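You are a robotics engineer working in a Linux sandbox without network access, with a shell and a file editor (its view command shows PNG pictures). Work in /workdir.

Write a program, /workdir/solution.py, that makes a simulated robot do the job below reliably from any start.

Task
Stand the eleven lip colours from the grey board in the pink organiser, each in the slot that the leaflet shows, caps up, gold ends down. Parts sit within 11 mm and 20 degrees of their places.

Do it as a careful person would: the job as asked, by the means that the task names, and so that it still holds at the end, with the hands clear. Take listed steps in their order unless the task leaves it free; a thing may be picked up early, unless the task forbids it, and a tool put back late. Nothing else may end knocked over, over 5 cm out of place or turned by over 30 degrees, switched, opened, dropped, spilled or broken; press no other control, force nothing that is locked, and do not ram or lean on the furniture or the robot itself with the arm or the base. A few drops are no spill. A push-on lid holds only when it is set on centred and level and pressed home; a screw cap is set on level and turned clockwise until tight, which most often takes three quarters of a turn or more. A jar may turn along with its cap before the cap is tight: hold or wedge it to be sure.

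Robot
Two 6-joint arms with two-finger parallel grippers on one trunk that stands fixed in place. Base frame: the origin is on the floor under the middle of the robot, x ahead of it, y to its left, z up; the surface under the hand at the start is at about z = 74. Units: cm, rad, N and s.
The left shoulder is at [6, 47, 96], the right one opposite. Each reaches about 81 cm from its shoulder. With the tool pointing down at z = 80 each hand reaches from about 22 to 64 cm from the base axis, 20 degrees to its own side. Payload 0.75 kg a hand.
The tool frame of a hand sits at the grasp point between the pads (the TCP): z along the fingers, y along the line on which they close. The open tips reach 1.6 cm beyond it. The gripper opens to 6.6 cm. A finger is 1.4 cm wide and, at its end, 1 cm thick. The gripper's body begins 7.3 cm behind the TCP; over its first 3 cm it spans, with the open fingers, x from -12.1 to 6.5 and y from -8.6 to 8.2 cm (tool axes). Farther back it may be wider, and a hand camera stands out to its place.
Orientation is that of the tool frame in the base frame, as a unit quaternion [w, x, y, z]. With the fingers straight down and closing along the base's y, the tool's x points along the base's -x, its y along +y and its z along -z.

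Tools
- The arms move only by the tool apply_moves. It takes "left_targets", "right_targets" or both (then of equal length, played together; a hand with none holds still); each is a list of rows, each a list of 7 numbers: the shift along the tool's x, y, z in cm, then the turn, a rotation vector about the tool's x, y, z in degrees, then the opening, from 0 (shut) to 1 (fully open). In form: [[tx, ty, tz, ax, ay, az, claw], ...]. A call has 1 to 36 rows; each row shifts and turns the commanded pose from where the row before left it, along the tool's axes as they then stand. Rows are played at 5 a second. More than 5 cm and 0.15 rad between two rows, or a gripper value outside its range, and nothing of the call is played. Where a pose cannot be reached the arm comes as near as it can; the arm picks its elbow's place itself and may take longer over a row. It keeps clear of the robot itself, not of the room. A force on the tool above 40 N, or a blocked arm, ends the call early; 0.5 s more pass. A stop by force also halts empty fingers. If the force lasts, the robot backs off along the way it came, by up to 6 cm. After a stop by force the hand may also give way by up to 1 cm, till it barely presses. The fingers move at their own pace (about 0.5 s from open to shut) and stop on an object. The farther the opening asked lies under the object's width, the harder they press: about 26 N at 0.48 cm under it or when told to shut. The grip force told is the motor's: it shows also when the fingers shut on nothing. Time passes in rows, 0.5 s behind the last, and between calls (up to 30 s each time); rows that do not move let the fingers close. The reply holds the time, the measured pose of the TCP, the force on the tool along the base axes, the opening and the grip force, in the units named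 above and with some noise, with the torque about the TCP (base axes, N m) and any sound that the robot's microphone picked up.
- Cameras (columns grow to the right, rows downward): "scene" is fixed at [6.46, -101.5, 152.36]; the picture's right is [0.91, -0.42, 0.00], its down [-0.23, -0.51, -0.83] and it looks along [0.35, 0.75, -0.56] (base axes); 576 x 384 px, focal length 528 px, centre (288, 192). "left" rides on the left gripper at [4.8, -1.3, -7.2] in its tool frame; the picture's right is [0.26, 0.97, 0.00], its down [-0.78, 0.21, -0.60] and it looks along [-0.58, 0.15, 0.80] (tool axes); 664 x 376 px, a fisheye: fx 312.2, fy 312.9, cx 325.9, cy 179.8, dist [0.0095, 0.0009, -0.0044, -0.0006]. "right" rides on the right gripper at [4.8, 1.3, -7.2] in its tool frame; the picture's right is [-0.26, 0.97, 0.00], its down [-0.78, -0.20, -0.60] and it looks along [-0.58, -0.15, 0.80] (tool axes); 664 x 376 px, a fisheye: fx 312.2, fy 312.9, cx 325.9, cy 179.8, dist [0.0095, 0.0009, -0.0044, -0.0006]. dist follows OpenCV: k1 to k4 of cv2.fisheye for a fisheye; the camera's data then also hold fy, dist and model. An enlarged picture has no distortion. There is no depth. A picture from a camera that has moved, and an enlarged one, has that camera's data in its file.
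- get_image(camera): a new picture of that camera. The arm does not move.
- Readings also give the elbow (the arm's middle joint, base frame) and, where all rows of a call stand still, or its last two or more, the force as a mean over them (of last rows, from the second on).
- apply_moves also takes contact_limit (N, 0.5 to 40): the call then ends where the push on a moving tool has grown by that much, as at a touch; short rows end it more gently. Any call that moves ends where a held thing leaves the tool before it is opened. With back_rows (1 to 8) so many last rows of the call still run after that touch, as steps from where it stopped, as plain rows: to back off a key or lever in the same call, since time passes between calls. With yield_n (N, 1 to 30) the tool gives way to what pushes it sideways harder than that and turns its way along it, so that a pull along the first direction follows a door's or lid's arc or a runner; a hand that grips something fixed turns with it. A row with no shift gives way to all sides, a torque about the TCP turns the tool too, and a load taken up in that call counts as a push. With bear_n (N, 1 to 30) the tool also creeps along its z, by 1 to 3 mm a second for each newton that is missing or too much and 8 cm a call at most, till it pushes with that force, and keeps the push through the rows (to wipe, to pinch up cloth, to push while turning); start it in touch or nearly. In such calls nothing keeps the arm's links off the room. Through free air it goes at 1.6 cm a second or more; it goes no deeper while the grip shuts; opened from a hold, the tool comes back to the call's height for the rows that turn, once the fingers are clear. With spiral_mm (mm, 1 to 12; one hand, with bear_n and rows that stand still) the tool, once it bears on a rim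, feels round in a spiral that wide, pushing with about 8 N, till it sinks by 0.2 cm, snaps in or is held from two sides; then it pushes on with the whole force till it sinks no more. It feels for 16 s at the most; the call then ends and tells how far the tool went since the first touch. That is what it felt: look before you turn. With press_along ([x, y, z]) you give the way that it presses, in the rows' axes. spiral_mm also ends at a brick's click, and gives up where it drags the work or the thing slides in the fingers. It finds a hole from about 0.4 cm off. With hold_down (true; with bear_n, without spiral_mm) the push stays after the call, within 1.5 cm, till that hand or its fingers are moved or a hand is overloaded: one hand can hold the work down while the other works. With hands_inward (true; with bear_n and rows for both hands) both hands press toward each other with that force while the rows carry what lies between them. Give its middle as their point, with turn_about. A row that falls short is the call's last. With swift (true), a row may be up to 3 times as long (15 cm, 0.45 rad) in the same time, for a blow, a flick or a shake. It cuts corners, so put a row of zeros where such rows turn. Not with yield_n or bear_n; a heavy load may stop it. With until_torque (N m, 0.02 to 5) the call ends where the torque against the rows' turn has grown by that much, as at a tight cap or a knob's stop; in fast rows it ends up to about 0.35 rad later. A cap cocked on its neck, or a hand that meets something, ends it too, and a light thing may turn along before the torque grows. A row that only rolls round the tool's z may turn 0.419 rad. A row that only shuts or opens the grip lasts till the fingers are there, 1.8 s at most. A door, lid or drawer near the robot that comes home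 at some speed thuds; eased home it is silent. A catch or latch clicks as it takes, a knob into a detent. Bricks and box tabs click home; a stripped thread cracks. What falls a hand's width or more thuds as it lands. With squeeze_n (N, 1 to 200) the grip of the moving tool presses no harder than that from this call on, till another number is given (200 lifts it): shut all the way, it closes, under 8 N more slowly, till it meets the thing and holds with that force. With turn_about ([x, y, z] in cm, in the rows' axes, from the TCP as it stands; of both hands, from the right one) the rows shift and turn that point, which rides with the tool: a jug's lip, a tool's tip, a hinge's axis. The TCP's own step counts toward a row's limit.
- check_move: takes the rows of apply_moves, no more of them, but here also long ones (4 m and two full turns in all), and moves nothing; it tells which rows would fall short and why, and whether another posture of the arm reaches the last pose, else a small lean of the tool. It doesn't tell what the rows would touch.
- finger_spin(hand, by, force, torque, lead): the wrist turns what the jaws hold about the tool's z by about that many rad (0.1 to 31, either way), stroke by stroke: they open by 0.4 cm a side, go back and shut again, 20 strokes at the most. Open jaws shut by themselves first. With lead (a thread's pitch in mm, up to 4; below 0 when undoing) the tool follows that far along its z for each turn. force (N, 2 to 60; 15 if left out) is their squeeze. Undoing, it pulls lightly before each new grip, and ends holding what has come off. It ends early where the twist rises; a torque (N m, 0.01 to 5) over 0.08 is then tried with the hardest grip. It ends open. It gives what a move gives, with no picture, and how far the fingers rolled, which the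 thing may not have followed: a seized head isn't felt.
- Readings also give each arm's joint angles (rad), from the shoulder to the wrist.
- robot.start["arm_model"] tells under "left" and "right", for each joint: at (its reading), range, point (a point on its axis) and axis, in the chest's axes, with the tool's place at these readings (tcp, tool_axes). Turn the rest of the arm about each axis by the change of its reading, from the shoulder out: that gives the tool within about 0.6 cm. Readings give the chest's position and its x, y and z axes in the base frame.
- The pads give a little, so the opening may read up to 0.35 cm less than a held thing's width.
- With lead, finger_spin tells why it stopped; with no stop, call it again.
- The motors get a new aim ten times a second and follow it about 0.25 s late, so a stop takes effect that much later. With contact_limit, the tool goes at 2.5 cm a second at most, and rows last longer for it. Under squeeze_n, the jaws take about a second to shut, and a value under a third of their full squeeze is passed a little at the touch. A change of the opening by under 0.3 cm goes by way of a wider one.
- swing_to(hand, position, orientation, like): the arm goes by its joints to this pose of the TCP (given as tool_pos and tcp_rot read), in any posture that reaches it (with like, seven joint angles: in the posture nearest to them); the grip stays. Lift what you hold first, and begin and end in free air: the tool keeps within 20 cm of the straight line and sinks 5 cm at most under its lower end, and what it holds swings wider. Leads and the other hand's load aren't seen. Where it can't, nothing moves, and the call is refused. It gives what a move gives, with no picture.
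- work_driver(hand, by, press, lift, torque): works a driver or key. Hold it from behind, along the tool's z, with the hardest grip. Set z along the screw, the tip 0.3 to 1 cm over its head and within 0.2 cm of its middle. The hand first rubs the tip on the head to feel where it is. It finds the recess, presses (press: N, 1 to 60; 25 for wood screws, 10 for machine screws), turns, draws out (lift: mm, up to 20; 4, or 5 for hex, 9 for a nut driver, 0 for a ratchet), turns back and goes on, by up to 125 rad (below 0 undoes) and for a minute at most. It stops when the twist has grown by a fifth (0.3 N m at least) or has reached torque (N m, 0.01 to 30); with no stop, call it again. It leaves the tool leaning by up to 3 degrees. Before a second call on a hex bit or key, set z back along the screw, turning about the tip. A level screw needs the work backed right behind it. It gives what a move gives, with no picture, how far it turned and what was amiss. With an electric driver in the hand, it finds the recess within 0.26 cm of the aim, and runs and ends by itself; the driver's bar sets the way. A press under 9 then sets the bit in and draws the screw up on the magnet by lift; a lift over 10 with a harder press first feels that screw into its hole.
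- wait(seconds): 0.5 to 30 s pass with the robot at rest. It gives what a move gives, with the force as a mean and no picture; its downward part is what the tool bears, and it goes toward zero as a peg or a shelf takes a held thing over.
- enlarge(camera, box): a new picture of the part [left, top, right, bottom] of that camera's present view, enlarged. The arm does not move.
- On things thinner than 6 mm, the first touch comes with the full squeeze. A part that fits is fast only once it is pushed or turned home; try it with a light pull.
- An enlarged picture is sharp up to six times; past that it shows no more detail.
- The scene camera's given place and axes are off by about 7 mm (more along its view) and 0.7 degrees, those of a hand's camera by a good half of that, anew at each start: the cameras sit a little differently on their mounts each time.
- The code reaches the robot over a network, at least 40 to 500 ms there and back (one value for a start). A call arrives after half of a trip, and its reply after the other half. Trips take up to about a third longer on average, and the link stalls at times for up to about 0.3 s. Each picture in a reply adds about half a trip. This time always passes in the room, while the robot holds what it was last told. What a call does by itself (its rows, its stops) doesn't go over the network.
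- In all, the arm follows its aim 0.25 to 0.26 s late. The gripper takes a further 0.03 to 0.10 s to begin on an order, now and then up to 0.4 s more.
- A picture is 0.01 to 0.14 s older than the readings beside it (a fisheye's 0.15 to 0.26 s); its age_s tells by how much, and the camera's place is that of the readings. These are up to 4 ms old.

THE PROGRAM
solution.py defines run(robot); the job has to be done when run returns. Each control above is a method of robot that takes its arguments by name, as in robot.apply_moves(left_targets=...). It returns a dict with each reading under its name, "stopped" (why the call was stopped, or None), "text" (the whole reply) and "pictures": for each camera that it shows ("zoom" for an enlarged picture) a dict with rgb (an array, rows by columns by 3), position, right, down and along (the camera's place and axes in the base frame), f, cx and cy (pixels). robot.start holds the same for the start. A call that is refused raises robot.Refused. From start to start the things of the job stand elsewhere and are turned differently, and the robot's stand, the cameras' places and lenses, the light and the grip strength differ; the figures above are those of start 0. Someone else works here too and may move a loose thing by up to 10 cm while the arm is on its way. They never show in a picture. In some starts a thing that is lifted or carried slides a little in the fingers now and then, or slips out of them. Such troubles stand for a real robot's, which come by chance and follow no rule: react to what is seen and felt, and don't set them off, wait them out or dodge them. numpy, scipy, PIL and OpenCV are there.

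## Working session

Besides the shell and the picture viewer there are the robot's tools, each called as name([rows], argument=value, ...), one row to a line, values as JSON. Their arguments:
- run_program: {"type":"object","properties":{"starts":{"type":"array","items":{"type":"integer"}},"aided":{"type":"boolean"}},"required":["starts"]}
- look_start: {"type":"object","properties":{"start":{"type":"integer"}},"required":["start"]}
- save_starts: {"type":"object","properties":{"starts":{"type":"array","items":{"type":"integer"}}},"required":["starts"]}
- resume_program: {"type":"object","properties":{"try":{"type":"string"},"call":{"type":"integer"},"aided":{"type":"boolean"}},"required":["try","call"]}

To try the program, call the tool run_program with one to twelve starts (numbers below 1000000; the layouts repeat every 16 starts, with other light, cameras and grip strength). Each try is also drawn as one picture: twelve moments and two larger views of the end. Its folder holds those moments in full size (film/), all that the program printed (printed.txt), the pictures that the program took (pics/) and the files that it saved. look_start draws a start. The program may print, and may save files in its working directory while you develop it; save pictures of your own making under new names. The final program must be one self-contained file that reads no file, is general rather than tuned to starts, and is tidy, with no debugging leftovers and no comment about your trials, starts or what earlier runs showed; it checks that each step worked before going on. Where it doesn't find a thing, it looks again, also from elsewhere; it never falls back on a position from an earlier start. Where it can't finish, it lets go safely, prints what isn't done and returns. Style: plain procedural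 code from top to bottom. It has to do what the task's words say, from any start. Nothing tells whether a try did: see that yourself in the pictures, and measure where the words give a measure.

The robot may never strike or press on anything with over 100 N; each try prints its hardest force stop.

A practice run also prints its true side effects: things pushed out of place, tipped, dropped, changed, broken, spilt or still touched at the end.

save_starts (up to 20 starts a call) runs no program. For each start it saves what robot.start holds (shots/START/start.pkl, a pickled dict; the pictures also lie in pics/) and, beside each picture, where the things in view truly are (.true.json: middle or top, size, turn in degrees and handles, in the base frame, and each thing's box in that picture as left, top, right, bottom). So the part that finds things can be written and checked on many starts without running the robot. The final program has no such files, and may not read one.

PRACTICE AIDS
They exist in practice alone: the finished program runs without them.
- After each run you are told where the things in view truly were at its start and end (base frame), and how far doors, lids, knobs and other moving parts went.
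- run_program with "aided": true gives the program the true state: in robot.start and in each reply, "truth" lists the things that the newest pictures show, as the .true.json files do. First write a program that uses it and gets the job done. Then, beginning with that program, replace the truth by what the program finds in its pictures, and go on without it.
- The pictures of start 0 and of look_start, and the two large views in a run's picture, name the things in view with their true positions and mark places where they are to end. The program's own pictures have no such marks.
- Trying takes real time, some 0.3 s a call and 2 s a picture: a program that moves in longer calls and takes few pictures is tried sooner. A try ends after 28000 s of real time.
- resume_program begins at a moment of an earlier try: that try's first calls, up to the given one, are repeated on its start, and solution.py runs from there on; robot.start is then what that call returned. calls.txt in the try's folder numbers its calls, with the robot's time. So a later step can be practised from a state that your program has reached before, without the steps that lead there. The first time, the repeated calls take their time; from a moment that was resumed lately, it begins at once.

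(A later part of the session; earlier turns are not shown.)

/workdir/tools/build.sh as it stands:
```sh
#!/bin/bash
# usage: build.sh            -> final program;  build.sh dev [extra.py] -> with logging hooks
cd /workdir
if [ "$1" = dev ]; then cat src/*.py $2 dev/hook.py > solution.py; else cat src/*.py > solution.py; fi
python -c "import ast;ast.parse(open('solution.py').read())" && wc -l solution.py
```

```bash
cd /workdir && cat src/f_scan.py
```

```text
# ---------------------------------------------------------------- finding the board and the parts on it
# Colours against the felt's, as logarithms: red over green, blue over green, brightness.
PAINTS = {"red": (0.9, 0, -0.2), "yellow": (0.22, -1.12, 0), "purple": (0.42, 0.57, -0.05), "green": (-0.6, -0.47, -0.2),
          "blue": (-0.39, 0.44, -0.1), "orange": (0.55, -0.5, 0.1), "pink": (0.5, 0.2, 0.38), "teal": (-0.66, -0.06, 0.17),
          "brown": (0.39, -0.24, -0.4), "gold": (0.17, -0.5, 0.25), "white": (0.02, -0.06, 0.62), "black": (0.03, -0.02, -0.7)}
ON_TOP = grid(*[np.linspace(-0.35, 0.35, 4)] * 2, [0])  # points round the middle of a cap's top


def colours_of(w, view):
    """The picture in the terms of PAINTS."""
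    red, green, blue = np.moveaxis(np.log(blur(view["rgb"].astype(np.float32), 0.8) + 6), 2, 0)
    return np.dstack([red - green, blue - green, (red + green + blue) / 3]) - w[view["hand"]]["felt"]


def likeness(colours, paint):
    """How like the paint each colour is, from 0 to 1; it may be somewhat paler or deeper, lighter or darker."""
    hue, brightness = np.array(PAINTS[paint][:2], np.float32), PAINTS[paint][2]
    depth = np.clip(colours[..., :2] @ hue / (hue @ hue), 0.75, 1.35)[..., None]
    lighter = np.clip(colours[..., 2] - brightness, -9 * (paint != "black"), 9 * (paint != "white"))
    miss = (norm(colours[..., :2] - depth * hue) / (0.06 + 0.07 * norm(hue))) ** 2 + (np.maximum(np.abs(lighter) - 0.25, 0) / 0.13) ** 2
    return np.nan_to_num(np.exp(-miss / 2)).astype(np.float32)


def board_view(w, view, height, area, scale):
    """The colours as seen from above, blank where the hand or the organiser is in the way or the view is too flat."""
    fingers = placed(finger_points(view["gap"]), *tool_pose(w, view["hand"], view["q"])).reshape(-1, 6, 2, 3)
    shapes = [fingers[i:i + 2, :, side].reshape(-1, 3) for i in range(len(fingers) - 1) for side in (0, 1)]
    for row, rim in enumerate(RIM):
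        corners = grid([-5.6, 5.6], (row - 1) * PITCH + np.array([-1.55, 1.55]), [0, rim])
        shapes.append(placed(corners, *organiser_pose(w)))
    shapes += [part["foot"] + np.vstack([girdle(part, 0, 1), girdle(part, part["length"], 1.6)])
               for part in w["parts"] if part["state"] == "standing"]
    colours = colours_of(w, view)
    for shape in shapes:
        cv2.fillConvexPoly(colours, cv2.convexHull(project(view, shape).astype(np.int32)), (np.nan,) * 3)
    plan, points = top_view(view, colours, board_height(w) + height, area, scale)
    ray = unit(points - view["position"])
    plan[(ray[..., Z] > -0.5) | (ray @ view["axes"][:, Z] < 0.55)] = np.nan
    return plan, points


def learn_felt(w, hand, views):
    """Take the felt's colour from round the organiser, where all that is not felt is wood, and so less blue."""
    w[hand]["felt"] = np.zeros(3, np.float32)
    x, y, _ = organiser_pose(w)[0]
    colours = np.vstack([board_view(w, view, 0, (x - 10, y - 14, x + 10, y + 14), 2)[0].reshape(-1, 3) for view in views])
    colours = colours[np.isfinite(colours[:, 0])]
    colours = colours[np.argsort(colours[:, 1] - colours[:, 0])][len(colours) * 2 // 5:len(colours) * 9 // 10]
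    w[hand]["felt"] = np.median(colours, 0)


def fit_board(w, views):
    """Lay the board's rectangle over as much felt and as little wood as may be."""
    scale, area, evidence = 2, (20, -58, 78, 48), 0
    for view in views:
        plan, points = board_view(w, view, 0, area, scale)
        felt = (norm(plan[..., :2]) < 0.09) & (np.abs(plan[..., 2]) < 0.4)
        wood = (plan[..., 1] - plan[..., 0] < -0.2) & (plan[..., 2] > 0.1)
        evidence = evidence + felt - wood.astype(np.float32)
    evidence = np.clip(evidence, -1, 1)
    offsets = grid(*[np.arange(-34 * scale, 34 * scale + 1) / scale] * 2, [0])
    fits = []
    for turn in np.radians(np.arange(-12, 12.1, 1)):
        inside = np.clip((BOARD_HALF - np.abs(offsets @ rot(Z, turn))[:, :2]).min(1) + 0.5, 0, 1).reshape(68 * scale + 1, -1)
        match = cv2.filter2D(evidence, -1, (inside / inside.sum()).astype(np.float32), borderType=cv2.BORDER_CONSTANT)
        fits.append((match.max(), *points.reshape(-1, 3)[match.argmax(), :2], turn))
    w["board"] = np.array(max(fits)[1:])


def fit_lying(w, view, part, doubt):
    """As fit_rod, for a part that lies level or, with its height and slope in doubt too, is propped on something."""
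    side, best = part["side"], (part, 0)
    if not part["propped"]:
        fit, quality = fit_rod(w, view, part, side, doubt)
        best = (lying_at(fit, middle(fit), heading_of(fit["axis"])), quality)
    if part["propped"] or (part["tumbled"] and best[1] < 0.55):
        fit, quality = fit_rod(w, view, dict(part, propped=True), side, np.maximum(doubt, [0.7, 0.7, 0.9, 0.18, 0.2]))
        if quality > max(best[1] + 0.05, 0.5):
            best = (fit, quality)
    return best


def match_parts(w, view):
    """For each lost part, how much the likeliest place in a view looks like it, and the part lying there."""
    scale, (x, y, _) = 3, view["position"]
    plan, points = board_view(w, view, 1, (x - 30, y - 30, x + 30, y + 30), scale)
    shade = cv2.medianBlur(np.clip(128 + 100 * np.nan_to_num(plan[..., 2]), 0, 255).astype(np.uint8), 23)
    plan[..., 2] -= 0.8 * np.minimum(shade / np.float32(100) - 1.28, 0.15)
    plan[on_board(w, points)[..., X] > BOARD_HALF[X] + 14] = np.nan
    for part in parts_that_are(w, "lying"):
        plan[rod_distance(points, part) < 0.3] = np.nan
    parts = parts_that_are(w, "lost")
    maps = {paint: likeness(plan, paint) for part in parts for paint in part["paint"]}
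    offsets = grid(*[np.arange(-7 * scale, 7 * scale + 1) / scale] * 2, [0]).reshape(14 * scale + 1, -1, 3)

    def stands_out(paint, turn, start, end):
        along, across, _ = np.moveaxis(offsets @ rot(Z, turn), 2, 0)
        outside = np.maximum(np.abs(along - (start + end) / 2) - (end - start) / 2, np.abs(across) - 0.85)
        core, fringe = np.clip(-3 * outside, 0, 1), np.clip(1.5 - 3 * np.abs(outside - 0.8), 0, 1)
        stencil = (core / core.sum() - 1.2 * fringe / fringe.sum()).astype(np.float32)
        return np.maximum(cv2.filter2D(maps[paint], -1, stencil, borderType=cv2.BORDER_CONSTANT), 0)

    matches = []
    for part in parts:
        (body_paint, cap_paint), half, fits = part["paint"], part["length"] / 2, []
        for turn in np.radians(np.arange(0, 360, 9)):
            match = stands_out(body_paint, turn, -half, part["body"] - half) * stands_out(cap_paint, turn, part["cap"] - half, half)
            fits.append((np.sqrt(match.max()), turn, *points.reshape(-1, 3)[match.argmax()]))
        score, turn, *centre = max(fits)
        centre[Z] = ground_height(w, np.array(centre)) + part["radius"]
        matches.append((score, part, lying_at(part, np.array(centre), turn)))
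    return sorted(matches, key=lambda match: -match[0])


def relief(w, part, points):
    """The height at which a ball as thick as the part would rest, over each of these points."""
    heights = board_height(w) + part["radius"] + np.arange(0, 7, 0.2)
    touches = clearance(w, points[..., None, :] + np.outer(heights, UP), part) < part["radius"] - 0.1
    return np.maximum((touches * heights).max(-1) + 0.1, ground_height(w, points) + part["radius"]).astype(np.float32)


def paint_scores(view, maps, part, centres, axes):
    """How much a view, given as its likeness to the part's two paints, looks like the part at each of these poses."""
    side, scores = unit(np.cross(axes, view["position"] - centres)), 1
    for image, (start, end) in zip(maps, ((0.6, part["body"] - 0.5), (part["cap"] + 0.5, part["length"] - 0.6))):
        points = centres[:, None] + (np.linspace(start, end, 5)[:, None] - part["length"] / 2) * axes[..., None, :]
        seen = [np.nan_to_num(sample(image, project(view, points + off * side[:, None]))).mean(1) for off in (-0.5, 0.5, -1.6, 1.6)]
        scores = scores * np.sqrt(np.maximum(seen[0] + seen[1] - 0.8 * (seen[2] + seen[3]), 0.02) / 2)
    return scores


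def match_upright(w, view, part):
    """How much the likeliest place in a view looks like the part on its foot, and the part there."""
    centres = from_board(w, grid(*[np.arange(-half, half, 0.3) for half in BOARD_HALF], [part["length"] / 2]))
    tops = centres + UP * part["length"] / 2
    possible = (clearance(w, centres, part) > 0.7) & ~behind_fingers(w, view, tops)
    maps = [likeness(colours_of(w, view), paint) for paint in part["paint"]]
    on_top = np.nan_to_num(sample(maps[part["kind"] == "lipstick"], project(view, tops[:, None] + ON_TOP))).mean(1)
    scores = possible * paint_scores(view, maps, part, centres, UP) * (1 + 1.5 * on_top)
    return scores.max(), propped_at(part, centres[scores.argmax()], UP)


def match_propped(w, view, part):
    """How much the likeliest place in a view looks like the part resting on other things, and the part lying there."""
    scale, corner = 2.5, view["position"] * [1, 1, 0] - [24, 24, 0]
    cells = corner + grid(*[np.arange(48 * scale) / scale] * 2, [0]).reshape(int(48 * scale), -1, 3)
    heights = relief(w, part, cells)
    props = cells[(heights > board_height(w) + 2) & (ground_height(w, cells) == board_height(w))]
    if not len(props):
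        return 0, dict(part, propped=True)
    maps = [likeness(colours_of(w, view), paint) for paint in part["paint"]]
    half, slopes = part["length"] / 2, np.radians(np.arange(-48, 49, 4))
    along = np.linspace(0.6 - half, half - 0.6, 10)
    random = np.random.default_rng(0)
    turns = random.uniform(0, 2 * np.pi, 30000)
    places = random.choice(props, len(turns)) + random.uniform(-half, half, (len(turns), 1)) * heading(turns)
    for spread in (1.2, 0.6, 0.3, 0):
        # Of all slopes, the part takes the one that brings its middle lowest.
        reach = along[:, None] * heading(turns)[:, None]
        rests = np.array([(np.nan_to_num(sample(heights, scale * (places[:, None] + np.cos(slope) * reach - corner)[..., 1::-1]))
                           - np.sin(slope) * along).max(1) for slope in slopes])
        centres, axes = places + np.outer(rests.min(0), UP), (rot(Z, turns) @ rot(Y, -slopes[rests.argmin(0)]))[..., X]
        scores = paint_scores(view, maps, part, centres, axes) * (centres[:, Z] > ground_height(w, centres) + part["radius"] + 0.25)
        best = np.tile(np.argsort(-scores)[:40], 100)
        places = places[best] + spread * random.normal(0, [0.7, 0.7, 0], (len(best), 3))
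        turns = turns[best] + spread * random.normal(0, 0.2, len(best))
    return scores[best[0]], propped_at(part, centres[best[0]], axes[best[0]])


def paint_match(w, view, part):
    """How well the colours along a lying part are its own, from 0 to 1; None if the view does not show enough of it."""
    toward = unit(view["position"] - middle(part))
    side = unit(np.cross(part["axis"], toward))
    if toward[Z] < 0.5 or abs(toward @ part["axis"]) > 0.8:
        return None
    colours = colours_of(w, view)
    around = (rod_points(part)[:, None] + np.outer([-3, -2.2, 2.2, 3], side)).reshape(-1, 1, 3)
    shade = np.median(np.nan_to_num(sample(colours, project(view, around))[..., 2]))
    match = 1
    for paint, (start, end) in zip(part["paint"], ((0, part["body"]), (part["cap"], part["length"]))):
        along, across = grid(np.linspace(start + 0.4, end - 0.4, 10), np.linspace(-0.55, 0.55, 5)).T
        points = part["foot"] + np.outer(along, part["axis"]) + np.outer(across, side) + 0.75 * np.cross(side, part["axis"])
        seen = shown(w, view, points, part)
        if seen.mean() < 0.8:
            return None
        match *= likeness(sample(colours, project(view, points[seen, None])) - [0, 0, 0.8 * min(shade, 0.15)], paint).mean()
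    return np.sqrt(match)


def top_match(w, view, part):
    """How well the colour on top of the part's cap is its own, from 0 to 1."""
    colours = sample(colours_of(w, view), project(view, top(part) + ON_TOP[:, None]))
    return likeness(colours, part["paint"][part["kind"] == "lipstick"]).mean() * shown(w, view, top(part) + ON_TOP, part).all()


def scan(w, view):
    """Note which lying parts a view no longer shows where they were, and which lost ones it shows. Gives doubtful places."""
    for part in parts_that_are(w, "lying"):
        alike = paint_match(w, view, part)
        if alike is not None and alike < 0.12:
            part["state"] = "lost"
    doubtful = []
    for score, part, guess in match_parts(w, view) if parts_that_are(w, "lost") else []:
        free = all(rod_distance(rod_points(guess), other).min() > 0 for other in parts_that_are(w, "lying"))
        tumbled = part["foot"] is not None
        guesses = [(score * free, guess)] + [match(w, view, part) for match in (match_propped, match_upright) if tumbled]
        best = 0.3
        for score, guess in guesses:
            fit, quality = fit_lying(w, view, guess, np.array([0.5, 0.1, 0.7, 0.01, 0.3])) if score > 0.25 else (guess, 0)
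            alike = top_match(w, view, fit) if fit["axis"][Z] > UPRIGHT else paint_match(w, view, fit)
            if quality > best and (alike or 0) > 0.42:
                best = quality + 0.03
                part.update(fit, tumbled=tumbled)
            elif score > 0.33:
                doubtful.append((part, middle(guess)))
    return doubtful


def look_from_either_hand(w, point, distance):
    for hand in HANDS if point[Y] < w["board"][1] else HANDS[::-1]:
        view = look_at(w, hand, point, distance)
        if view:
            return view


def find_parts(w, wanted):
    """Look from place after place, the likeliest first, till these parts are found. False if one stays lost."""
    spots = list(from_board(w, np.vstack([grid([-7, 7], [-20, 0, 20], [1]), grid([-15, 0, 15], [-30, -10, 10, 30], [1])])))
    hints = [(part, middle(part)) for part in wanted if part["foot"] is not None]
    visited = []
    while any(part["state"] == "lost" for part in wanted) and spots:
        hints = [(part, at) for part, at in hints if part["state"] == "lost" and all(norm((at - old)[:2]) > 3 for old in visited)]
        if hints:
            point = np.r_[hints.pop(0)[1][:2], board_height(w) + 1]
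        else:
            point = spots.pop(int(np.argmin(norm(np.array(spots) - visited[0]))) if visited and len(spots) <= 12 else 0)
        visited.append(point)
        view = look_from_either_hand(w, point, 25)
        if view:
            hints += scan(w, view)
    return all(part["state"] != "lost" for part in wanted)
```

```bash
cd /workdir && cat src/g_plan.py src/y_start.py
```

```text
# ---------------------------------------------------------------- planning
SLANTS = np.radians([45, 55, 65, 75])  # between the fingers and a part that is held by its cap
GRIP_BELOW_TOP = 1.25
PICK_GAP = 3.4
TIP_ROOM = 0.25  # between the fingertips and the board
LIFT = 4.5
GOOD = 0.45  # a merit with which a move is safe enough; merits are 1 at best, and below 0 if something is in the way


def make_grasp(hand, part, offset, way, slant):
    """A grip on a lying part, so far from its middle, with the tool's pose in axes that have the cap toward x.

    The fingers lean from the cap's end (way 1) or the foot's (way -1), with the camera on that side."""
    x, z = np.array([way * np.sin(slant), 0, -np.cos(slant)]), np.array([-way * np.cos(slant), 0, -np.sin(slant)])
    height = 1.62 * np.sin(slant) + 0.7 * abs(np.cos(slant)) + TIP_ROOM - part["radius"]
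    p, R = np.array([offset, 0, 0]) - z * height / np.sin(slant), np.column_stack([x, np.cross(z, x), z])
    held = dict(part, foot=([-part["length"] / 2, 0, 0] - p) @ R, axis=R[X])
    return dict(hand=hand, p=p, R=R, offset=offset, slant=slant, twist=0, gap=PICK_GAP, held=held)


def twisted(grasp, twist):
    """The grasp turned about the vertical. The part swings into line with the fingers, and is then held by the plain grasp."""
    pivot = np.array([grasp["offset"], 0, 0])
    return dict(grasp, p=pivot + rot(Z, twist) @ (grasp["p"] - pivot), R=rot(Z, twist) @ grasp["R"], twist=twist,
                gap=PICK_GAP + 2.5 * abs(twist), merit=grasp["merit"] - 1.5 * abs(twist), plain=grasp)


def rolled(grasp, roll):
    """The grasp turned about the axis of a part that is on its foot, and opened no wider than its neighbours allow."""
    return dict(grasp, p=rot(X, roll) @ grasp["p"], R=rot(X, roll) @ grasp["R"], gap=2 * grasp["held"]["radius"] + 0.9, plain=grasp)


def grasp_pose(grasp, centre, axes):
    return centre + axes @ grasp["p"], axes @ grasp["R"]


def pick_merits(w, part, grasp, centres, axes):
    """How good the grasp is, for the part lying at each of these places."""
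    hand, (p, R) = grasp["hand"], grasp_pose(grasp, centres, axes)
    merits = -np.maximum(strain(hand, p, R), strain(hand, p + LIFT * UP, R))
    able = np.isfinite(merits)
    fingers, body = hand_clearance(w, p[able], R[able], grasp["gap"], part)
    if grasp["twist"]:  # the part must not strike another as it swings
        swung = placed(rod_points(grasp["held"]), p[able], R[able])
        fingers = np.minimum(fingers, clearance(w, swung, part).min(-1) - part["radius"] - 0.4)
    merits[able] += np.minimum(1, np.minimum((fingers - 0.05) / 0.7, (body - 0.3) / 1.1))
    return merits


def merit_here(w, part, grasp):
    centre, axes = lie_of(part)
    return pick_merits(w, part, grasp, centre[None], axes[None])[0]


def suited(w, part, grasp, twists):
    """The grasp, twisted by one of these angles or rolled, as it best suits the part where it lies; and its merit there."""
    if part["axis"][Z] < UPRIGHT:
        ways = [twisted(grasp, twist) for twist in np.radians(twists)]
    else:
        ways = [rolled(grasp, roll) for roll in np.radians(np.arange(0, 360, 15))]
    merits = np.array([merit_here(w, part, way) for way in ways])
    best = np.argmax(np.minimum(merits, [way["merit"] for way in ways]) + 0.001 * merits)
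    return ways[best], merits[best]


def foot_place(w, part, lean, depth):
    """Where the foot of a part that leans so to the front must be, so far below the rim of its slot."""
    return slot_mouth(w, part) + organiser_pose(w)[1] @ [0, np.tan(lean) * (depth - 0.65), -depth]


def insertion_pose(w, held, bearing, lean, depth):
    """Tool pose that holds the part so deep in its slot, leaning to the front, with the fingers pointing to the bearing.

    The bearing is counted from the organiser's back."""
    _, O = organiser_pose(w)
    ahead = unit(UP - held["axis"] * held["axis"][Z])
    R = O @ rot(X, lean) @ rot(Z, bearing + np.pi / 2) @ np.array([ahead, np.cross(held["axis"], ahead), held["axis"]])
    return foot_place(w, held, lean, depth) - R @ held["foot"], R


def plan_insertion(w, hand, held):
    """Best way to bring a part held like this into its slot: merit, bearing, lean and depth."""
    if held["kind"] == "tint":  # square: its faces must stay along the slot's walls
        sides, twists = grid([0, -90, 90], [0, -8, 8]).T
    else:
        sides, twists = np.arange(-180, 180, 10), 0
    bearings = np.radians(sides + twists) - held["roll"]
    entries = np.array([(0, 0, 0), (0, -2.5, 3.5), (0, 2.5 * (held["row"] == 2), 3.5)]) @ organiser_pose(w)[1].T
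    best = dict(merit=-np.inf)
    for lean, depth, cost in ((0, 1.6, 0), (0, 1.1, 0.15), (6, 1.3, 0.2), (-6, 1.3, 0.2), (11, 1.3, 0.45)):
        if lean < 0 and held["row"] < 2:
            continue
        p, R = insertion_pose(w, held, bearings, np.radians(lean), depth)
        fingers, body = hand_clearance(w, p, R, 2 * held["radius"] + 0.4, held)
        room = np.minimum(1, np.minimum((fingers + 0.3) / 0.7, (body - 0.2) / 1.2))
        effort = np.max([strain(hand, p + step, R) for step in (*entries, (depth + 4) * UP)], 0)  # also on the way there and back
        merits = room - effort - cost - np.abs(twists) / 80 - np.abs(sides) / 3000
        if merits.max() > best["merit"]:
            best = dict(merit=merits.max(), bearing=bearings[merits.argmax()], lean=np.radians(lean), depth=depth)
    return best


def cap_grasps(w, part):
    """Grips on the cap that let the part go into its slot, each with the merit of that."""
    grasps = [make_grasp(hand, part, part["length"] / 2 - GRIP_BELOW_TOP, 1, slant) for hand in HANDS for slant in SLANTS]
    for grasp in grasps:
        grasp["merit"] = plan_insertion(w, grasp["hand"], grasp["held"])["merit"] - 0.2 * abs(grasp["slant"] - np.radians(58))
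    return [grasp for grasp in grasps if grasp["merit"] > -np.inf]


def carry_grasps(part):
    """Grips that serve to lay the part elsewhere."""
    reach = part["length"] / 2 - 1.8
    return [dict(make_grasp(hand, part, offset, way, slant), merit=1 - 0.03 * abs(offset) - 0.12 * abs(slant - 1.5))
            for hand in HANDS for offset in (0, -reach, reach) for way in (1, -1) for slant in np.radians([45, 60, 75, 90, 105, 120])]


def takings(w, part):
    """The carrying grips, each as it suits the part where it lies, and their merits there."""
    grasps, merits = zip(*[suited(w, part, grasp, [0, -20, 20]) for grasp in carry_grasps(part)])
    return grasps, np.minimum(merits, [grasp["merit"] for grasp in grasps])


def ease(w, part):
    """The merit of the best way to take a part where it lies."""
    return takings(w, part)[1].max()


def free_places(w, part):
    """Middles and headings at which the part can lie on free felt, and what each costs."""
    x, y, turns = grid(np.arange(-12, 12.1, 2), np.arange(-26, 26.1, 2), np.radians(np.arange(0, 360, 15))).T
    centres = from_board(w, np.column_stack([x, y, np.full(len(x), part["radius"])]))
    rods = rod_points(dict(part, foot=centres - heading(turns) * part["length"] / 2, axis=heading(turns)))
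    edge = (BOARD_HALF - np.abs(on_board(w, rods)[..., :2])).min((1, 2))
    room = clearance(w, rods, part).min(1)
    cost = 0.002 * norm(centres - middle(part)) + 0.06 * np.maximum(4 - room, 0) + 0.05 * np.maximum(5 - edge, 0)
    for centre, turn in part["laid"]:  # no going round in circles
        cost += 0.3 * ((norm(centres - centre) < 3) & (np.cos(turns - turn) > 0.9))
    free = (edge > 2) & (room >= min(2.3, room[edge > 2].max()))
    return centres[free], turns[free], cost[free]


def plan_move(w, part, later=None):
    """The next move for a part: merit, grasp and, unless it goes into its slot now, the place to lay it.

    With a later state of the world the part is only laid down, at a place where it can be taken then."""
    finals = cap_grasps(later or w, part)
    if not finals:
        return dict(merit=-np.inf)
    direct = [dict(merit=-np.inf)]
    for grasp, here in [] if later else [suited(w, part, grasp, [0]) for grasp in finals]:
        direct.append(dict(merit=min(here, grasp["merit"]) + 0.1 * (here + grasp["merit"] - 2), grasp=grasp, place=None))
    best = max(direct, key=lambda move: move["merit"])
    ceiling = max(grasp["merit"] for grasp in finals)
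    if best["merit"] > min(0.6, ceiling - 0.25):
        return best

    # Work back from the slot: what is the part worth at each place, with one more laying allowed in each round?
    centres, turns, cost = free_places(w, part)
    axes = rot(Z, turns)

    def merits_there(world, grasps):
        return np.array([np.clip(pick_merits(world, part, grasp, centres, axes), -9, grasp["merit"]) for grasp in grasps])

    def onward(laying):
        return np.minimum(laying, worth) - cost + 0.05 * (laying + worth - 2)

    grasps, here = takings(w, part)
    first = merits_there(w, carry_grasps(part))
    further = merits_there(later, carry_grasps(part)) if later else first
    worth = merits_there(later or w, finals).max(0)
    for _ in range(3):
        merits = np.minimum(here, onward(first).max(1)) + 0.05 * (np.maximum(here, -9) - 1) - 0.08 - 0.03 * len(part["laid"])
        g = merits.argmax()
        if merits[g] > best["merit"]:
            place = onward(first)[g].argmax()
            best = dict(merit=merits[g], grasp=grasps[g], place=(centres[place], turns[place]))
        worth = np.maximum(worth, np.minimum(further, onward(further).max(1, keepdims=True)).max(0) - 0.12)
    return best


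def with_standing(w, parts):
    names = [part["name"] for part in parts]
    return dict(w, parts=[stood(w, part) if part["name"] in names else part for part in w["parts"]])


def row_order(w, parts):
    """The parts of one row from the left or from the right, whichever leaves the fingers more room."""
    def merit(order):
        grasps = [cap_grasps(with_standing(w, order[:i]), part) for i, part in enumerate(order)]
        merits = [max((grasp["merit"] for grasp in some), default=-9) for some in grasps]
        return min(merits) + np.mean(merits)

    return max(parts, parts[::-1], key=merit) if len(parts) > 1 else parts


def shut_in(w, later, part):
    """Is the part easy to take now, but no longer in that later state?"""
    return ease(later, part) < min(GOOD, ease(w, part) - 0.2)


# ---------------------------------------------------------------- the job
def begin(robot):
    w = dict(robot=robot, parts=leaflet_parts(), board=np.array([47.0, -3.0, 0.0]), blocked=[])
    w["estimate"] = np.r_[np.zeros(24), 45, -3, 74.8, 0]
    w["covariance"] = np.diag(np.r_[ARM_DOUBT, ARM_DOUBT, 10, 10, 0.15, 3] ** 2)
    for hand in HANDS:
        p, R = pose_read(robot.start, hand)
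        picture = robot.start["pictures"][hand]
        w[hand] = dict(lens=picture, lag=FIRST_LAG.copy(), usual_lag=FIRST_LAG.copy(), opening=1.0, held=None,
                       camera_axes=R.T @ picture_axes(picture), camera_offset=picture["position"] - p - R @ camera_mount(hand))
    note(w, robot.start)
    for hand in HANDS:
        rest(w, hand)
    return w


def survey(w):
    """Find the organiser, calibrate both arms, and find the board and the parts. False if the job cannot begin."""
    if not locate_organiser(w):
        return False
    views = []
    for hand in HANDS:
        sighted = calibrate(w, hand)
        if len(sighted) < 4:
            return False
        learn_felt(w, hand, [aim(w, view) for view in sighted])
        for x, y in ((0, 14), (-5, 22), (5, 22)):
            views.append(look_at(w, hand, from_board(w, np.array([x, -SIDE[hand] * y, 1])), 29))
        views += sighted
    views = sorted((aim(w, view) for view in views if view), key=lambda view: view["axes"][Z, Z])
    fit_board(w, views)
    for view in views:
        if parts_that_are(w, "lost"):
            scan(w, view)
    return True


def find_lost(w):
    """Search for all lost parts, on the board and in the slots; those that stay lost are given up for now."""
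    check_slots(w, [part for part in parts_that_are(w, "lost") if part["foot"] is not None and part["axis"][Z] > UPRIGHT], 1)
    if not find_parts(w, parts_that_are(w, "lost")):
        for part in check_slots(w, parts_that_are(w, "lost")):
            part["state"] = "missing"


def make_move(w, part, move):
    hand = move["grasp"]["hand"]
    if pick(w, part, move["grasp"]):
        if move["place"]:
            lay(w, hand, part, move["place"])
        else:
            insert(w, hand, part)
        put_down(w, hand)


def check_slots(w, parts, looks=4):
    """Look at the organiser from one side after another. Gives those of the parts that are never seen in it."""
    for hand, (distance, tilts) in zip((2 * HANDS)[:looks], 2 * [(25, (15, 30))] + 2 * [(28, (0, 40))]):
        view = look_at(w, hand, organiser_pose(w)[0] + 4.5 * UP, distance, None, tilts) if parts else None
        if view:
            check_organiser(w, view)
            parts = [part for part in parts if not (landed_in_slot if part["state"] == "lost" else stands)(w, hand, part)]
    return parts


def tidy(w, parts):
    """Check that these parts stand in their slots, and set right those that lean. One that is not there counts as lost."""
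    for _ in range(3):
        for part in check_slots(w, parts):
            part["state"] = "lost"
        parts = [part for part in parts_that_are(w, "standing") if straighten(w, part)]
        if not parts:
            break


def stand(w, part):
    """Get one part into its slot, first laying aside the parts that it would shut in."""
    for other in parts_that_are(w, "lying"):
        near = norm((middle(other) - slot_mouth(w, part))[:2]) < 16
        if other is not part and near and shut_in(w, with_standing(w, [part]), other):
            move = plan_move(w, other, with_standing(w, [part] + [p for p in w["parts"] if p["row"] > other["row"]]))
            if move["merit"] > 0 and not parts_that_are(w, "held"):
                make_move(w, other, move)
    for _ in range(9):
        find_lost(w)
        if part["state"] != "lying" or parts_that_are(w, "held") or part["misses"] >= len(AIMS) or not slot_is_free(w, part):
            return
        move, misses = plan_move(w, part), part["misses"]
        if move["merit"] < 0.1 and push_free(w, part):
            continue
        if move["merit"] < -0.4:
            return
        make_move(w, part, move)
        if not parts_that_are(w, "held"):
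            tidy(w, parts_that_are(w, "standing") if part["misses"] > misses + 1 else [])


def fill_organiser(w):
    """Follow the leaflet's steps, check the whole, and go over it again for what is amiss."""
    for _ in range(3):
        for row in (2, 1, 0):
            for part in row_order(w, [part for part in w["parts"] if part["row"] == row and part["state"] != "standing"]):
                stand(w, part)
        if parts_that_are(w, "held"):
            return
        tidy(w, parts_that_are(w, "standing"))
        if len(parts_that_are(w, "standing")) == len(w["parts"]):
            return
        for part in parts_that_are(w, "missing"):
            part["state"] = "lost"


def run(robot):
    w = begin(robot)
    try:
        if survey(w):
            fill_organiser(w)
        else:
            print("The organiser could not be made out.")
    except (robot.Refused, np.linalg.LinAlgError) as trouble:
        print("Stopped early:", trouble)
    for hand in HANDS:
        put_down(w, hand)
        park(w, hand)
    left = [part["name"] for part in w["parts"] if part["state"] != "standing"]
    print("Not in the organiser: " + ", ".join(left) if left else "All eleven lip colours stand in their slots.")
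```

```bash
cd /workdir && cat src/i_skill.py; python tools/unused.py; cat dev/hook.py dev/t_wrong.py
```

```text
# ---------------------------------------------------------------- picking, laying and standing
TCP, FINGERTIP = np.zeros(3), np.array([0, 0, 1.2])
STEP = RIM[1] - RIM[0]
# Where to aim within the slot, try after try, if the foot comes down on the rim.
AIMS = 0.2 * np.array([(0, 0), (0, 0), (0, 1), (0, -1), (1, 0), (-1, 0), (0, 0), (1, 1), (-1, 1), (1, -1), (-1, -1)])


def still_held(w, hand, part):
    """Is the part still between the fingers? If not, it counts as lost where the hand is."""
    arm = w[hand]
    if arm["held"] and arm["gap"] < 2 * part["radius"] - 0.5:
        last = carried(arm["held"], *tool_pose(w, hand))
        part.update(state="lost", foot=last["foot"], axis=last["axis"])
        arm["held"] = None
    return arm["held"] is not None


def lower(w, hand, point, targets):
    """Bring a point of the tool down through the targets. False if something holds it up."""
    for target in targets:
        if nudge(w, hand, point, target)[Z] > 0.35 and nudge(w, hand, point, target)[Z] > 0.35:
            return False
    return True


def come_down(w, hand, p, R, heights):
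    """From above a tool pose down to it, by way of these heights. False if something is in the way."""
    first, *others = p + np.outer(heights, UP)
    if follow(w, hand, line(w, hand, tool_pose(w, hand), (first, R)), 2) and lower(w, hand, TCP, others):
        return True
    w["blocked"].append((p, R))
    return False


def pick(w, part, grasp):
    """Take a lying part and lift it. False if it is not there, or cannot be taken as planned."""
    hand = grasp["hand"]
    use(w, hand)
    set_gap(w, hand, grasp["gap"])
    planned = merit_here(w, part, grasp)
    for _ in range(2):
        p, R = grasp_pose(grasp, *lie_of(part))
        if not travel(w, hand, joints_for(w, hand, p + LIFT * UP, R)):
            return False
        fit, quality = fit_lying(w, take_view(w, hand, part), part, np.array([0.8, 0.2, 1.0, 0.01, 0.15]))
        if quality < max(0.46 - 0.05 * part["unseen"], 0.25):
            part.update(state="lost", unseen=part["unseen"] + 1)
            return False
        moved = norm(rod_points(fit) - rod_points(part)).max()
        part.update(fit)
        if moved < 1:
            break
    if merit_here(w, part, grasp) < min(planned, GOOD) - 0.3:
        return False

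    p, R = grasp_pose(grasp, *lie_of(part))
    if come_down(w, hand, p, R, (4.4, 3.9, 3.4, 2, 0.7, 0) if part["axis"][Z] > UPRIGHT else (1.7, 0.7, 0)):
        set_gap(w, hand, 0)
        if -0.45 < w[hand]["gap"] - 2 * part["radius"] < 0.25 + 1.5 * abs(grasp["twist"]):
            p, R = tool_pose(w, hand)
            w[hand]["held"] = dict(part, foot=(part["foot"] - p) @ R * [1, 0, 1], axis=unit(part["axis"] @ R * [1, 0, 1]))
            w[hand]["grasp"], part["state"] = grasp["plain"], "held"
            shift(w, hand, LIFT * UP)
            return still_held(w, hand, part)
        set_gap(w, hand, grasp["gap"])
    shift(w, hand, LIFT * UP)
    part["state"] = "lost"
    return False


def lay(w, hand, part, place, gap_allowed=0.9):
    """Lay the held part on the board, if it gets that near to it. False if it is still held."""
    p, R = grasp_pose(w[hand]["grasp"], *lie_of(lying_at(part, *place)))
    if travel(w, hand, joints_for(w, hand, p + LIFT * UP, R)) and still_held(w, hand, part):
        come_down(w, hand, p, R, (1.75, 0.75, 0.05))
        if still_held(w, hand, part) and norm(tool_pose(w, hand)[0] - p) < gap_allowed:
            set_gap(w, hand, PICK_GAP)
            w[hand]["held"] = None
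            part.update(lying_at(part, *place), laid=part["laid"] + [place])
        shift(w, hand, LIFT * UP)
    return not still_held(w, hand, part)


def put_down(w, hand):
    """Lay what the hand may hold at the easiest free place, or at the next if that is taken after all."""
    for part in parts_that_are(w, "held"):
        if still_held(w, hand, part):
            centres, turns, cost = free_places(w, part)
            merits = pick_merits(w, part, w[hand]["grasp"], centres, rot(Z, turns)) - cost
            for gap_allowed in (0.9, 0.9, 0.9, 1.8, 1.8, 3):
                best = merits.argmax()
                if lay(w, hand, part, (centres[best], turns[best]), gap_allowed):
                    break
                merits[norm(centres - centres[best]) < 6] -= 1


def measure_hold(w, hand, known=True):
    """See how the part sits in the fingers. Gives how far its foot is from where it was thought to be; None if unclear."""
    arm = w[hand]
    view = take_view(w, hand, carried(arm["held"], *tool_pose(w, hand)))
    p, R = tool_pose(w, hand)
    before = carried(arm["held"], p, R)
    for trust in (0.08, 0.02) if known else (0.02,):
        fit, quality = fit_rod(w, view, before, R[:, Y], np.array([0.12, 0.5, 0.8, 0.22, 0.035]), trust)
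        if quality > 0.58:
            break
    if quality < 0.4:
        return None
    arm["held"] = dict(arm["held"], foot=(fit["foot"] - p) @ R, axis=fit["axis"] @ R, roll=fit["roll"])
    return norm(np.cross(fit["foot"] - before["foot"], fit["axis"])) if quality > 0.5 else None


def holds_well(w, hand, part):
    """Is the part held about as it was taken? Swung toward the line of the fingers, it sits loosely and hides its foot."""
    return still_held(w, hand, part) and np.arccos(-w[hand]["held"]["axis"][Z]) > max(w[hand]["grasp"]["slant"] - 0.2, 0.7)


def hover_height(part):
    """Above the slot's rim, and above the higher wall behind it if there is one."""
    return 1.0 + STEP * (part["row"] < 2)


def come_to_slot(w, hand, plan):
    """Bring the held part over its slot from the side that has the most room. False if it did not get there."""
    held = w[hand]["held"]
    hover, R = insertion_pose(w, held, plan["bearing"], plan["lean"], -hover_height(held))
    steps = np.array([(0, -2.5, 1), (0, 2.5, 1), (-2.5, 0, 1), (2.5, 0, 1), (0, 0, 2), (0, -1.5, 4), (0, 0, 5), (0, 0, 8), (0, 0, 0.5)])
    ways = hover + np.array([1, 0.7, 0.4])[:, None, None] * (steps @ organiser_pose(w)[1].T)
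    room = room_round(w, hand, joints_for(w, hand, ways, R).reshape(-1, 6)).reshape(3, -1)
    merits = np.minimum(room[0], 2) + 3 * np.minimum(room.min(0), 0.6) - strain(hand, ways[0], R) - 0.03 * norm(steps)
    entry = ways[0, merits.argmax()]
    return travel(w, hand, joints_for(w, hand, entry, R)) and follow(w, hand, line(w, hand, tool_pose(w, hand), (hover, R)), 1.5)


def lower_into_slot(w, hand, plan, aside):
    """From over the slot, line the foot up, so far aside, and lower it. True if it is then seen to be deep in the slot."""
    held = w[hand]["held"]
    aside = organiser_pose(w)[1][:, :2] @ aside
    for height in hover_height(held) - np.array([0.3, 0.5, 0.65, 0.75]):
        if norm(nudge(w, hand, held["foot"], foot_place(w, held, plan["lean"], -height) + aside)[:2]) < 0.08:
            break
    depths = [-0.35] * (held["row"] < 2) + [0.5, plan["depth"]]
    if not lower(w, hand, held["foot"], [foot_place(w, held, plan["lean"], depth) + aside for depth in depths]):
        return False
    measure_hold(w, hand)
    x, y, z = (carried(w[hand]["held"], *tool_pose(w, hand))["foot"] - slot_mouth(w, held)) @ organiser_pose(w)[1]
    return max(abs(x), abs(y)) < 0.8 and z < -0.5


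def fit_standing(w, hand, part):
    """The part as the hand's camera shows it on the floor of its slot, and how plainly; 0 if it does not."""
    upright, (_, O) = stood(w, dict(part, stance=UP)), organiser_pose(w)
    view = take_view(w, hand, upright)
    fit, quality = fit_rod(w, view, upright, O[:, X], np.array([0.25, 0.25, 0.4, 0.27, 0.27]), 0.01)
    miss = fit["foot"] - upright["foot"]
    placed_well = norm(miss[:2]) < 1 and abs(miss[Z]) < 0.7 and clearance(w, top(fit) - 0.5 * UP, part) > 0.3
    if quality < 0.52 or not placed_well or (part["state"] == "lost" and top_match(w, view, fit) < 0.3):
        return part, 0
    return stood(w, dict(part, stance=unit(top(fit) - slot_mouth(w, part) + SLOT_DEPTH / 2 * UP) @ O)), quality


def stands(w, hand, part):
    """Does the hand's camera show the part in its slot? If so, note how it leans."""
    fit, quality = fit_standing(w, hand, part)
    part.update(fit)
    return quality > 0


def landed_in_slot(w, hand, part):
    """Does the hand's camera show a lost part in any free slot? In a wrong one it counts as propped there."""
    trials = [dict(part, row=row, column=column, tumbled=True) for row, column in grid(range(3), range(4))]
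    fits = [fit_standing(w, hand, trial) for trial in trials if slot_is_free(w, trial)]
    fit, quality = max(fits, key=lambda fit: fit[1], default=(part, 0))
    if quality > 0:
        at_home = (fit["row"], fit["column"]) == (part["row"], part["column"])
        part.update(fit if at_home else propped_at(part, middle(fit), fit["axis"]), tumbled=True)
    return quality > 0


def let_go(w, hand, part):
    """Let the part drop the rest of its slot's depth, draw the fingers off and check that it stands."""
    set_gap(w, hand, w[hand]["gap"] + 0.7)
    w[hand]["held"] = None
    part.update(stood(w, part))
    shift(w, hand, 4 * UP)
    if not stands(w, hand, part):
        view = look_at(w, hand, organiser_pose(w)[0] + 4.5 * UP, 25)
        if not (view and check_organiser(w, view) and stands(w, hand, part)):
            part["state"] = "lost"


def inspect(w, hand, part):
    """From a posture like the one at the slot, find the organiser and see how the part sits. False if either fails."""
    plan = plan_insertion(w, hand, w[hand]["held"])
    posture = joints_for(w, hand, *insertion_pose(w, w[hand]["held"], plan["bearing"], plan["lean"], -6))
    for distance, tilts in ((25, (0, 15, 30, 45)), (28, (25, 40)), (35, (10, 20))):
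        view = look_at(w, hand, organiser_pose(w)[0] + 4.5 * UP, distance, posture, tilts)
        if not still_held(w, hand, part):
            return False
        if view and check_organiser(w, view):
            scan(w, view)
            return measure_hold(w, hand, known=False) is not None
    locate_organiser(w)
    return False


def line_up(w, hand, plan, wary):
    """Over the slot, follow the part if it has slid. False if that is unclear or, if wary, the rims are out of place."""
    for _ in range(3):
        view = take_view(w, hand)
        if wary and not rims_in_place(w, view):
            return False
        sight_organiser(w, view, 0.03)
        slid = measure_hold(w, hand)
        if slid is None or slid < 0.25:
            return slid is not None
        hover = insertion_pose(w, w[hand]["held"], plan["bearing"], plan["lean"], -hover_height(w[hand]["held"]))
        follow(w, hand, line(w, hand, tool_pose(w, hand), hover), 1.5)
    return False


def insert(w, hand, part):
    """Stand the held part in its slot. It stays held if that cannot be done."""
    enough = part["misses"] + 3
    for attempt in range(6):
        if not holds_well(w, hand, part) or part["misses"] == enough or plan_insertion(w, hand, w[hand]["held"])["merit"] < -0.5:
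            return
        if not inspect(w, hand, part) or not holds_well(w, hand, part):
            continue
        plan = plan_insertion(w, hand, w[hand]["held"])
        if plan["merit"] < -0.5 or not come_to_slot(w, hand, plan) or not still_held(w, hand, part):
            continue
        if line_up(w, hand, plan, wary=attempt < 2) and holds_well(w, hand, part):
            if lower_into_slot(w, hand, plan, AIMS[part["misses"] % len(AIMS)]) and still_held(w, hand, part):
                return let_go(w, hand, part)
            part["misses"] += 1
        shift(w, hand, (plan["depth"] + 2) * UP)


def plan_stroke(w, part, tips, R, cost):
    """Of several ways to lead the shut fingertips down beside a part and along it, the one with the best merit."""
    p = tips - R @ FINGERTIP
    room = np.minimum(*hand_clearance(w, p, R, 0, part)).min(0)
    merits = np.array([np.minimum(room, 1.5) - strain(hand, p, R).max(0) - cost for hand in HANDS])
    side, best = np.unravel_index(merits.argmax(), merits.shape)
    return dict(merit=merits.max(), hand=HANDS[side], tips=tips[:, best], p=p[:, best], R=R[best])


def begin_stroke(w, stroke):
    """Bring the shut fingertips down to where the stroke begins. False if they do not get there."""
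    hand, beside = stroke["hand"], stroke["tips"][1]
    use(w, hand)
    set_gap(w, hand, 0)
    if not travel(w, hand, joints_for(w, hand, stroke["p"][0], stroke["R"])):
        return False
    if lower(w, hand, FINGERTIP, [beside + UP, beside]):
        return True
    w["blocked"].append((stroke["p"][1], stroke["R"]))
    shift(w, hand, 3 * UP)
    return False


def straighten(w, part):
    """Push a part that leans in its slot upright with the shut fingertips. False if it stands well, or there is no room."""
    if part["stance"][Z] > np.cos(0.14):
        return False
    offset = (top(part) - slot_mouth(w, part)) * [1, 1, 0]
    outward, sideways, roll = np.radians(grid([-25, 0, 20, 40], [-40, -20, 0, 20, 40], [0, 90, 180, 270])).T
    R = rot(Z, heading_of(offset)) @ rot(Y, np.pi + outward) @ rot(X, sideways) @ rot(Z, roll)
    upright = top(part) - 0.7 * UP - offset + np.outer(1.9 + 1.3 * np.maximum(-outward, 0), unit(offset))
    beside = upright + offset + 0.7 * unit(offset)
    stroke = plan_stroke(w, part, np.array([beside + 3 * UP, beside, upright]), R, 0.3 * np.hypot(outward - 0.2, sideways))
    if stroke["merit"] >= 0 and begin_stroke(w, stroke):
        _, beside, upright = stroke["tips"]
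        for target in ((beside + upright) / 2, upright, upright, beside):
            nudge(w, stroke["hand"], FINGERTIP, target)
        part.update(stood(w, dict(part, stance=UP)))
        shift(w, stroke["hand"], 3 * UP)
    return stroke["merit"] >= 0


def plan_push(w, part):
    """The best stroke that pushes a lying part along or across its length, to where it is easier to take; None if there is none."""
    tilts = np.radians(np.arange(-45, 46, 15))
    outward, sideways, roll, aside = grid(tilts[2:], tilts, np.arange(4) * np.pi / 2, [-0.4, 0, 0.4]).T
    best, now = dict(merit=-0.2), ease(w, part)
    for quarter, distance in grid(range(4), [3, 6, 9]) if now < 0.1 and not part["propped"] else []:
        ahead, across = rot(Z, quarter * np.pi / 2) @ part["axis"], quarter % 2
        moved = dict(part, foot=part["foot"] + distance * ahead)
        then = ease(w, moved)
        if then > now + 0.15 and ground_height(w, middle(moved) + 3 * across * ahead) >= ground_height(w, middle(part)):
            R = rot(Z, heading_of(-ahead)) @ rot(Y, np.pi + outward) @ rot(X, sideways) @ rot(Z, roll)
            behind = (part["radius"] if across else part["length"] / 2) + 0.8 + 0.6 * np.maximum(-outward, 0)
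            touch = middle(part) + 0.2 * UP + np.outer(aside, np.cross(UP, ahead)) - np.outer(behind, ahead)
            tips = touch + np.array([LIFT * UP - ahead, -ahead, distance / 2 * ahead, distance * ahead])[:, None]
            swept = rod_points(part) + np.linspace(1, distance, 6)[:, None, None] * ahead
            crowding = max(part["radius"] - 0.2 - clearance(w, swept, part).min(), 0)
            awkwardness = 0.2 * np.hypot(outward - 0.2, sideways) + 0.3 * np.abs(aside)
            cost = awkwardness + 0.02 * distance + crowding + 1.3 * max(0.6 - then, 0) - 0.4
            best = max(best, dict(plan_stroke(w, part, tips, R, cost), moved=moved), key=lambda stroke: stroke["merit"])
    return best if "moved" in best else None


def push_free(w, part):
    """Slide a part out from where the fingers have no room round it. False if there is no need or no way."""
    stroke = plan_push(w, part)
    if stroke and begin_stroke(w, stroke):
        hand = stroke["hand"]
        follow(w, hand, line(w, hand, tool_pose(w, hand), (stroke["p"][-1], stroke["R"])), 0.8)
        shift(w, hand, LIFT * UP - 0.5 * unit(stroke["p"][-1] - stroke["p"][1]))
        part.update(stroke["moved"])
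    for other in parts_that_are(w, "lying") if stroke else []:
        if rod_distance(rod_points(other), part).min() < 2:
            other["state"] = "lost"
    return stroke is not None
unused top ['run']
grid UNDEFINED {'axes'}
longest line 137 0


# ================= development only
import pickle as _pk, time as _tm, copy as _cp
_D = dict(views=[], calls=[], notes=[], n=0)
_LOGF = open("log.txt", "w")
def say(*a):
    print(f"[{_D['n']}]", *[np.round(x, 2) if isinstance(x, (np.ndarray, float, np.floating)) else x for x in a], file=_LOGF, flush=True)
def _lite(w):
    return _cp.deepcopy({k: ({a: b for a, b in v.items() if a != "lens"} if k in HANDS else v) for k, v in w.items() if k != "robot"})
class _Proxy:
    def __init__(s, r): s.r = r; s.start = r.start; s.Refused = r.Refused
    def __getattr__(s, name):
        def call(**k):
            try: out = getattr(s.r, name)(**k)
            except s.r.Refused as e:
                say("REFUSED", name, e); raise
            _D["n"] += 1
            _D["calls"].append(dict(n=_D["n"], name=name, k=k, r={a: b for a, b in out.items() if a not in ("pictures",)}))
            if out.get("truth"): _D["truth"] = {**_D.get("truth", {}), **{t["name"]: t for t in (out["truth"]["things"] if isinstance(out["truth"], dict) else out["truth"])}}
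            if out.get("stopped"): say("STOPPED", out["stopped"])
            if "out of reach" in out.get("text", ""): say("SHORT", [l for l in out["text"].split("\n") if "out of reach" in l])
            snd = [l for l in out.get("text", "").split("\n") if "sound" in l.lower() or "heard" in l.lower()]
            if snd: say("SOUND", snd)
            return out
        return call
_take_view = take_view
def take_view(w, *a, **k):
    v = _take_view(w, *a, **k); v["n"] = _D["n"]
    _D["views"].append(dict(n=_D["n"], view={a: b for a, b in v.items() if a != "rgb"}, w=_lite(w), zoom=v.get("model") != "fisheye", truth=_cp.deepcopy(_D.get("truth"))))
    return v
def _spy(name, show):
    f = globals().get(name)
    if f is None: return
    def g(*a, **k):
        t = _tm.process_time(); out = f(*a, **k); say(name, *show(a, out), f"{_tm.process_time()-t:.1f}s"); return out
    globals()[name] = g
def _true(w, p):
    c, k = p["name"].split(); T = _D.get("truth") or {}
    t, o = T.get(c + (" lipstick" if k == "lipstick" else " lip " + k)), T.get("pink stepped organiser")
    return ("T", middle(p) - t["centre"] - np.r_[w["estimate"][24:26] - o["centre"][:2], board_height(w) - 74.8]) if t and o else ()
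_spy("fit_organiser", lambda a, o: (float(o[0]), o[1][24:27] - a[0]["estimate"][24:27], float(np.degrees(o[1][27] - a[0]["estimate"][27]))))
_spy("calibrate", lambda a, o: (a[1], len(o), np.degrees(a[0]["estimate"][ARM_ERRORS[a[1]]][:9]), a[0]["estimate"][ARM_ERRORS[a[1]]][9:]))
def _rod(a, o):
    A = rod_axes(a[2]["axis"], a[3]); _D.setdefault("fits", []).append(dict(n=a[1]["n"], prior=dict(a[2]), side=a[3], doubt=a[4], fit=dict(o[0]), quality=o[1]))
    return (a[2]["name"], a[2]["state"] + "-propped" * a[2]["propped"] + f"-roll{np.degrees(o[0]['roll']):.0f}" * bool(o[0]["roll"]), float(o[1]), "top", (rod_points(o[0])[-1] - rod_points(a[2])[-1]) @ A, "foot", (o[0]["foot"] - a[2]["foot"]) @ A, *_true(a[0], o[0]))
_spy("fit_rod", _rod)
_way = way_to
def way_to(w, hand, goal):
    o = _way(w, hand, goal)
    if o is None: say("NOWAY", hand, w[hand]["q"], goal)
    return o
_spy("rims_in_place", lambda a, o: (o,))
_spy("nudge", lambda a, o: (a[3][2], o, a[0][a[1]]["force"]))
_spy("set_gap", lambda a, o: (a[1], a[2], a[0][a[1]]["gap"]))
_spy("plan_move", lambda a, o: (a[1]["name"], "EARLY" * (len(a) > 2), float(o["merit"]), *((o["grasp"]["hand"], np.degrees(o["grasp"]["slant"]), o["place"] and np.r_[o["place"][0][:2], np.degrees(o["place"][1])]) if "grasp" in o else ())))
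_spy("come_to_slot", lambda a, o: (o, float(a[2]["merit"]), np.degrees([a[2]["bearing"], a[2]["lean"]]), a[2]["depth"]))
_spy("lower_into_slot", lambda a, o: (o,))
_spy("stands", lambda a, o: (a[2]["name"], o, a[2]["stance"][:2]))
_st = straighten
def straighten(w, part):
    s = part["stance"].copy(); o = _st(w, part)
    if s[2] < 0.99: say("straighten", part["name"], s[:2], o)
    return o
_spy("match_upright", lambda a, o: (a[2]["name"], float(o[0]), o[1]["foot"]))
_spy("landed_in_slot", lambda a, o: (a[2]["name"], o, a[2]["state"]))
_spy("top_match", lambda a, o: (float(o),))
_hw = holds_well
def holds_well(w, hand, part):
    o = _hw(w, hand, part)
    if not o and w[hand]["held"]: say("SWUNG", np.degrees([np.arccos(-w[hand]["held"]["axis"][2]), w[hand]["grasp"]["slant"]]))
    return o
_spy("match_propped", lambda a, o: (a[2]["name"], float(o[0])))
_spy("plan_push", lambda a, o: (a[1]["name"], o and (round(float(o["merit"]), 2), o["hand"], (o["p"][-1] - o["p"][1]).round(1), o["R"][:, 2].round(2))))
_spy("begin_stroke", lambda a, o: (o,))
_spy("search_organiser", lambda a, o: (o, a[0]["estimate"][24:28]))
_spy("fit_board", lambda a, o: (a[0]["board"],))
_spy("scan", lambda a, o: ("lost:", [p["name"] for p in parts_that_are(a[0], "lost")], "doubtful", len(o)))
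_spy("pick", lambda a, o: (a[1]["name"], o, a[1]["state"]))
_spy("make_move", lambda a, o: ("=====", a[1]["name"], a[1]["state"]))
_run = run
def run(robot):
    try: _run(_Proxy(robot))
    finally:
        say("END")
        _D["start"] = {k: v for k, v in robot.start.items()}
        _pk.dump(_D, open("data.pkl", "wb"))


# ================= development only: let go of the held part over a wrong slot or on its foot, to practise the recovery
import random as _rnd
_come0 = come_to_slot
def come_to_slot(w, hand, plan):
    held = w[hand]["held"]; seen = w.setdefault("dropped", set())
    _rnd.seed(int(w["estimate"][24] * 1e6) + _D["n"])
    if held["name"] in seen: return _come0(w, hand, plan)
    seen.add(held["name"])
    luck = _rnd.random()
    if luck > 0.6: return _come0(w, hand, plan)
    if luck < 0.45:
        fakes = [dict(held, row=held["row"] + a, column=held["column"] + b) for a, b in ((-1, 0), (0, 1), (0, -1))]
        fakes = [f for f in fakes if f["row"] >= 0 and 0 <= f["column"] < 4 and slot_is_free(w, f)]
        _rnd.shuffle(fakes)
        fakes = [(f, q) for f in fakes for q in [plan_insertion(w, hand, f)] if q["merit"] > 0]
        if not fakes: return _come0(w, hand, plan)
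        fake, q = fakes[0]
        w[hand]["held"] = fake
        _come0(w, hand, q)
        target = foot_place(w, fake, q["lean"], -0.3)
        w[hand]["held"] = held
        where = (fake["row"], fake["column"])
    else:
        p, R = insertion_pose(w, held, plan["bearing"], 0, 0)
        foot = p + R @ held["foot"]
        for _ in range(60):
            target = organiser_pose(w)[0] + _rnd.uniform(8, 14) * heading(_rnd.uniform(0, 6.3)) + 0.05 * UP
            at = p + target - foot
            if np.isfinite(strain(hand, at, R)) and ground_height(w, target) == board_height(w) and room_round(w, hand, joints_for(w, hand, at + 2.5 * UP, R)[None])[0] > 1.3: break
        else: return _come0(w, hand, plan)
        travel(w, hand, joints_for(w, hand, at + 2.5 * UP, R))
        nudge(w, hand, held["foot"], target + UP)
        where = target
    for _ in range(2): nudge(w, hand, held["foot"], target)
    set_gap(w, hand, 2.8); w["robot"].wait(seconds=1); shift(w, hand, 4 * UP); set_gap(w, hand, 0)
    say("DROPPED at", where)
    still_held(w, hand, [q for q in w["parts"] if q["name"] == held["name"]][0])
    return False
```

```bash
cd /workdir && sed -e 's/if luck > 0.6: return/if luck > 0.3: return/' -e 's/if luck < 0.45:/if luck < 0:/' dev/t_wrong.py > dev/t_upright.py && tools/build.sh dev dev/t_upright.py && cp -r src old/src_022
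```

```text
1993 solution.py
```

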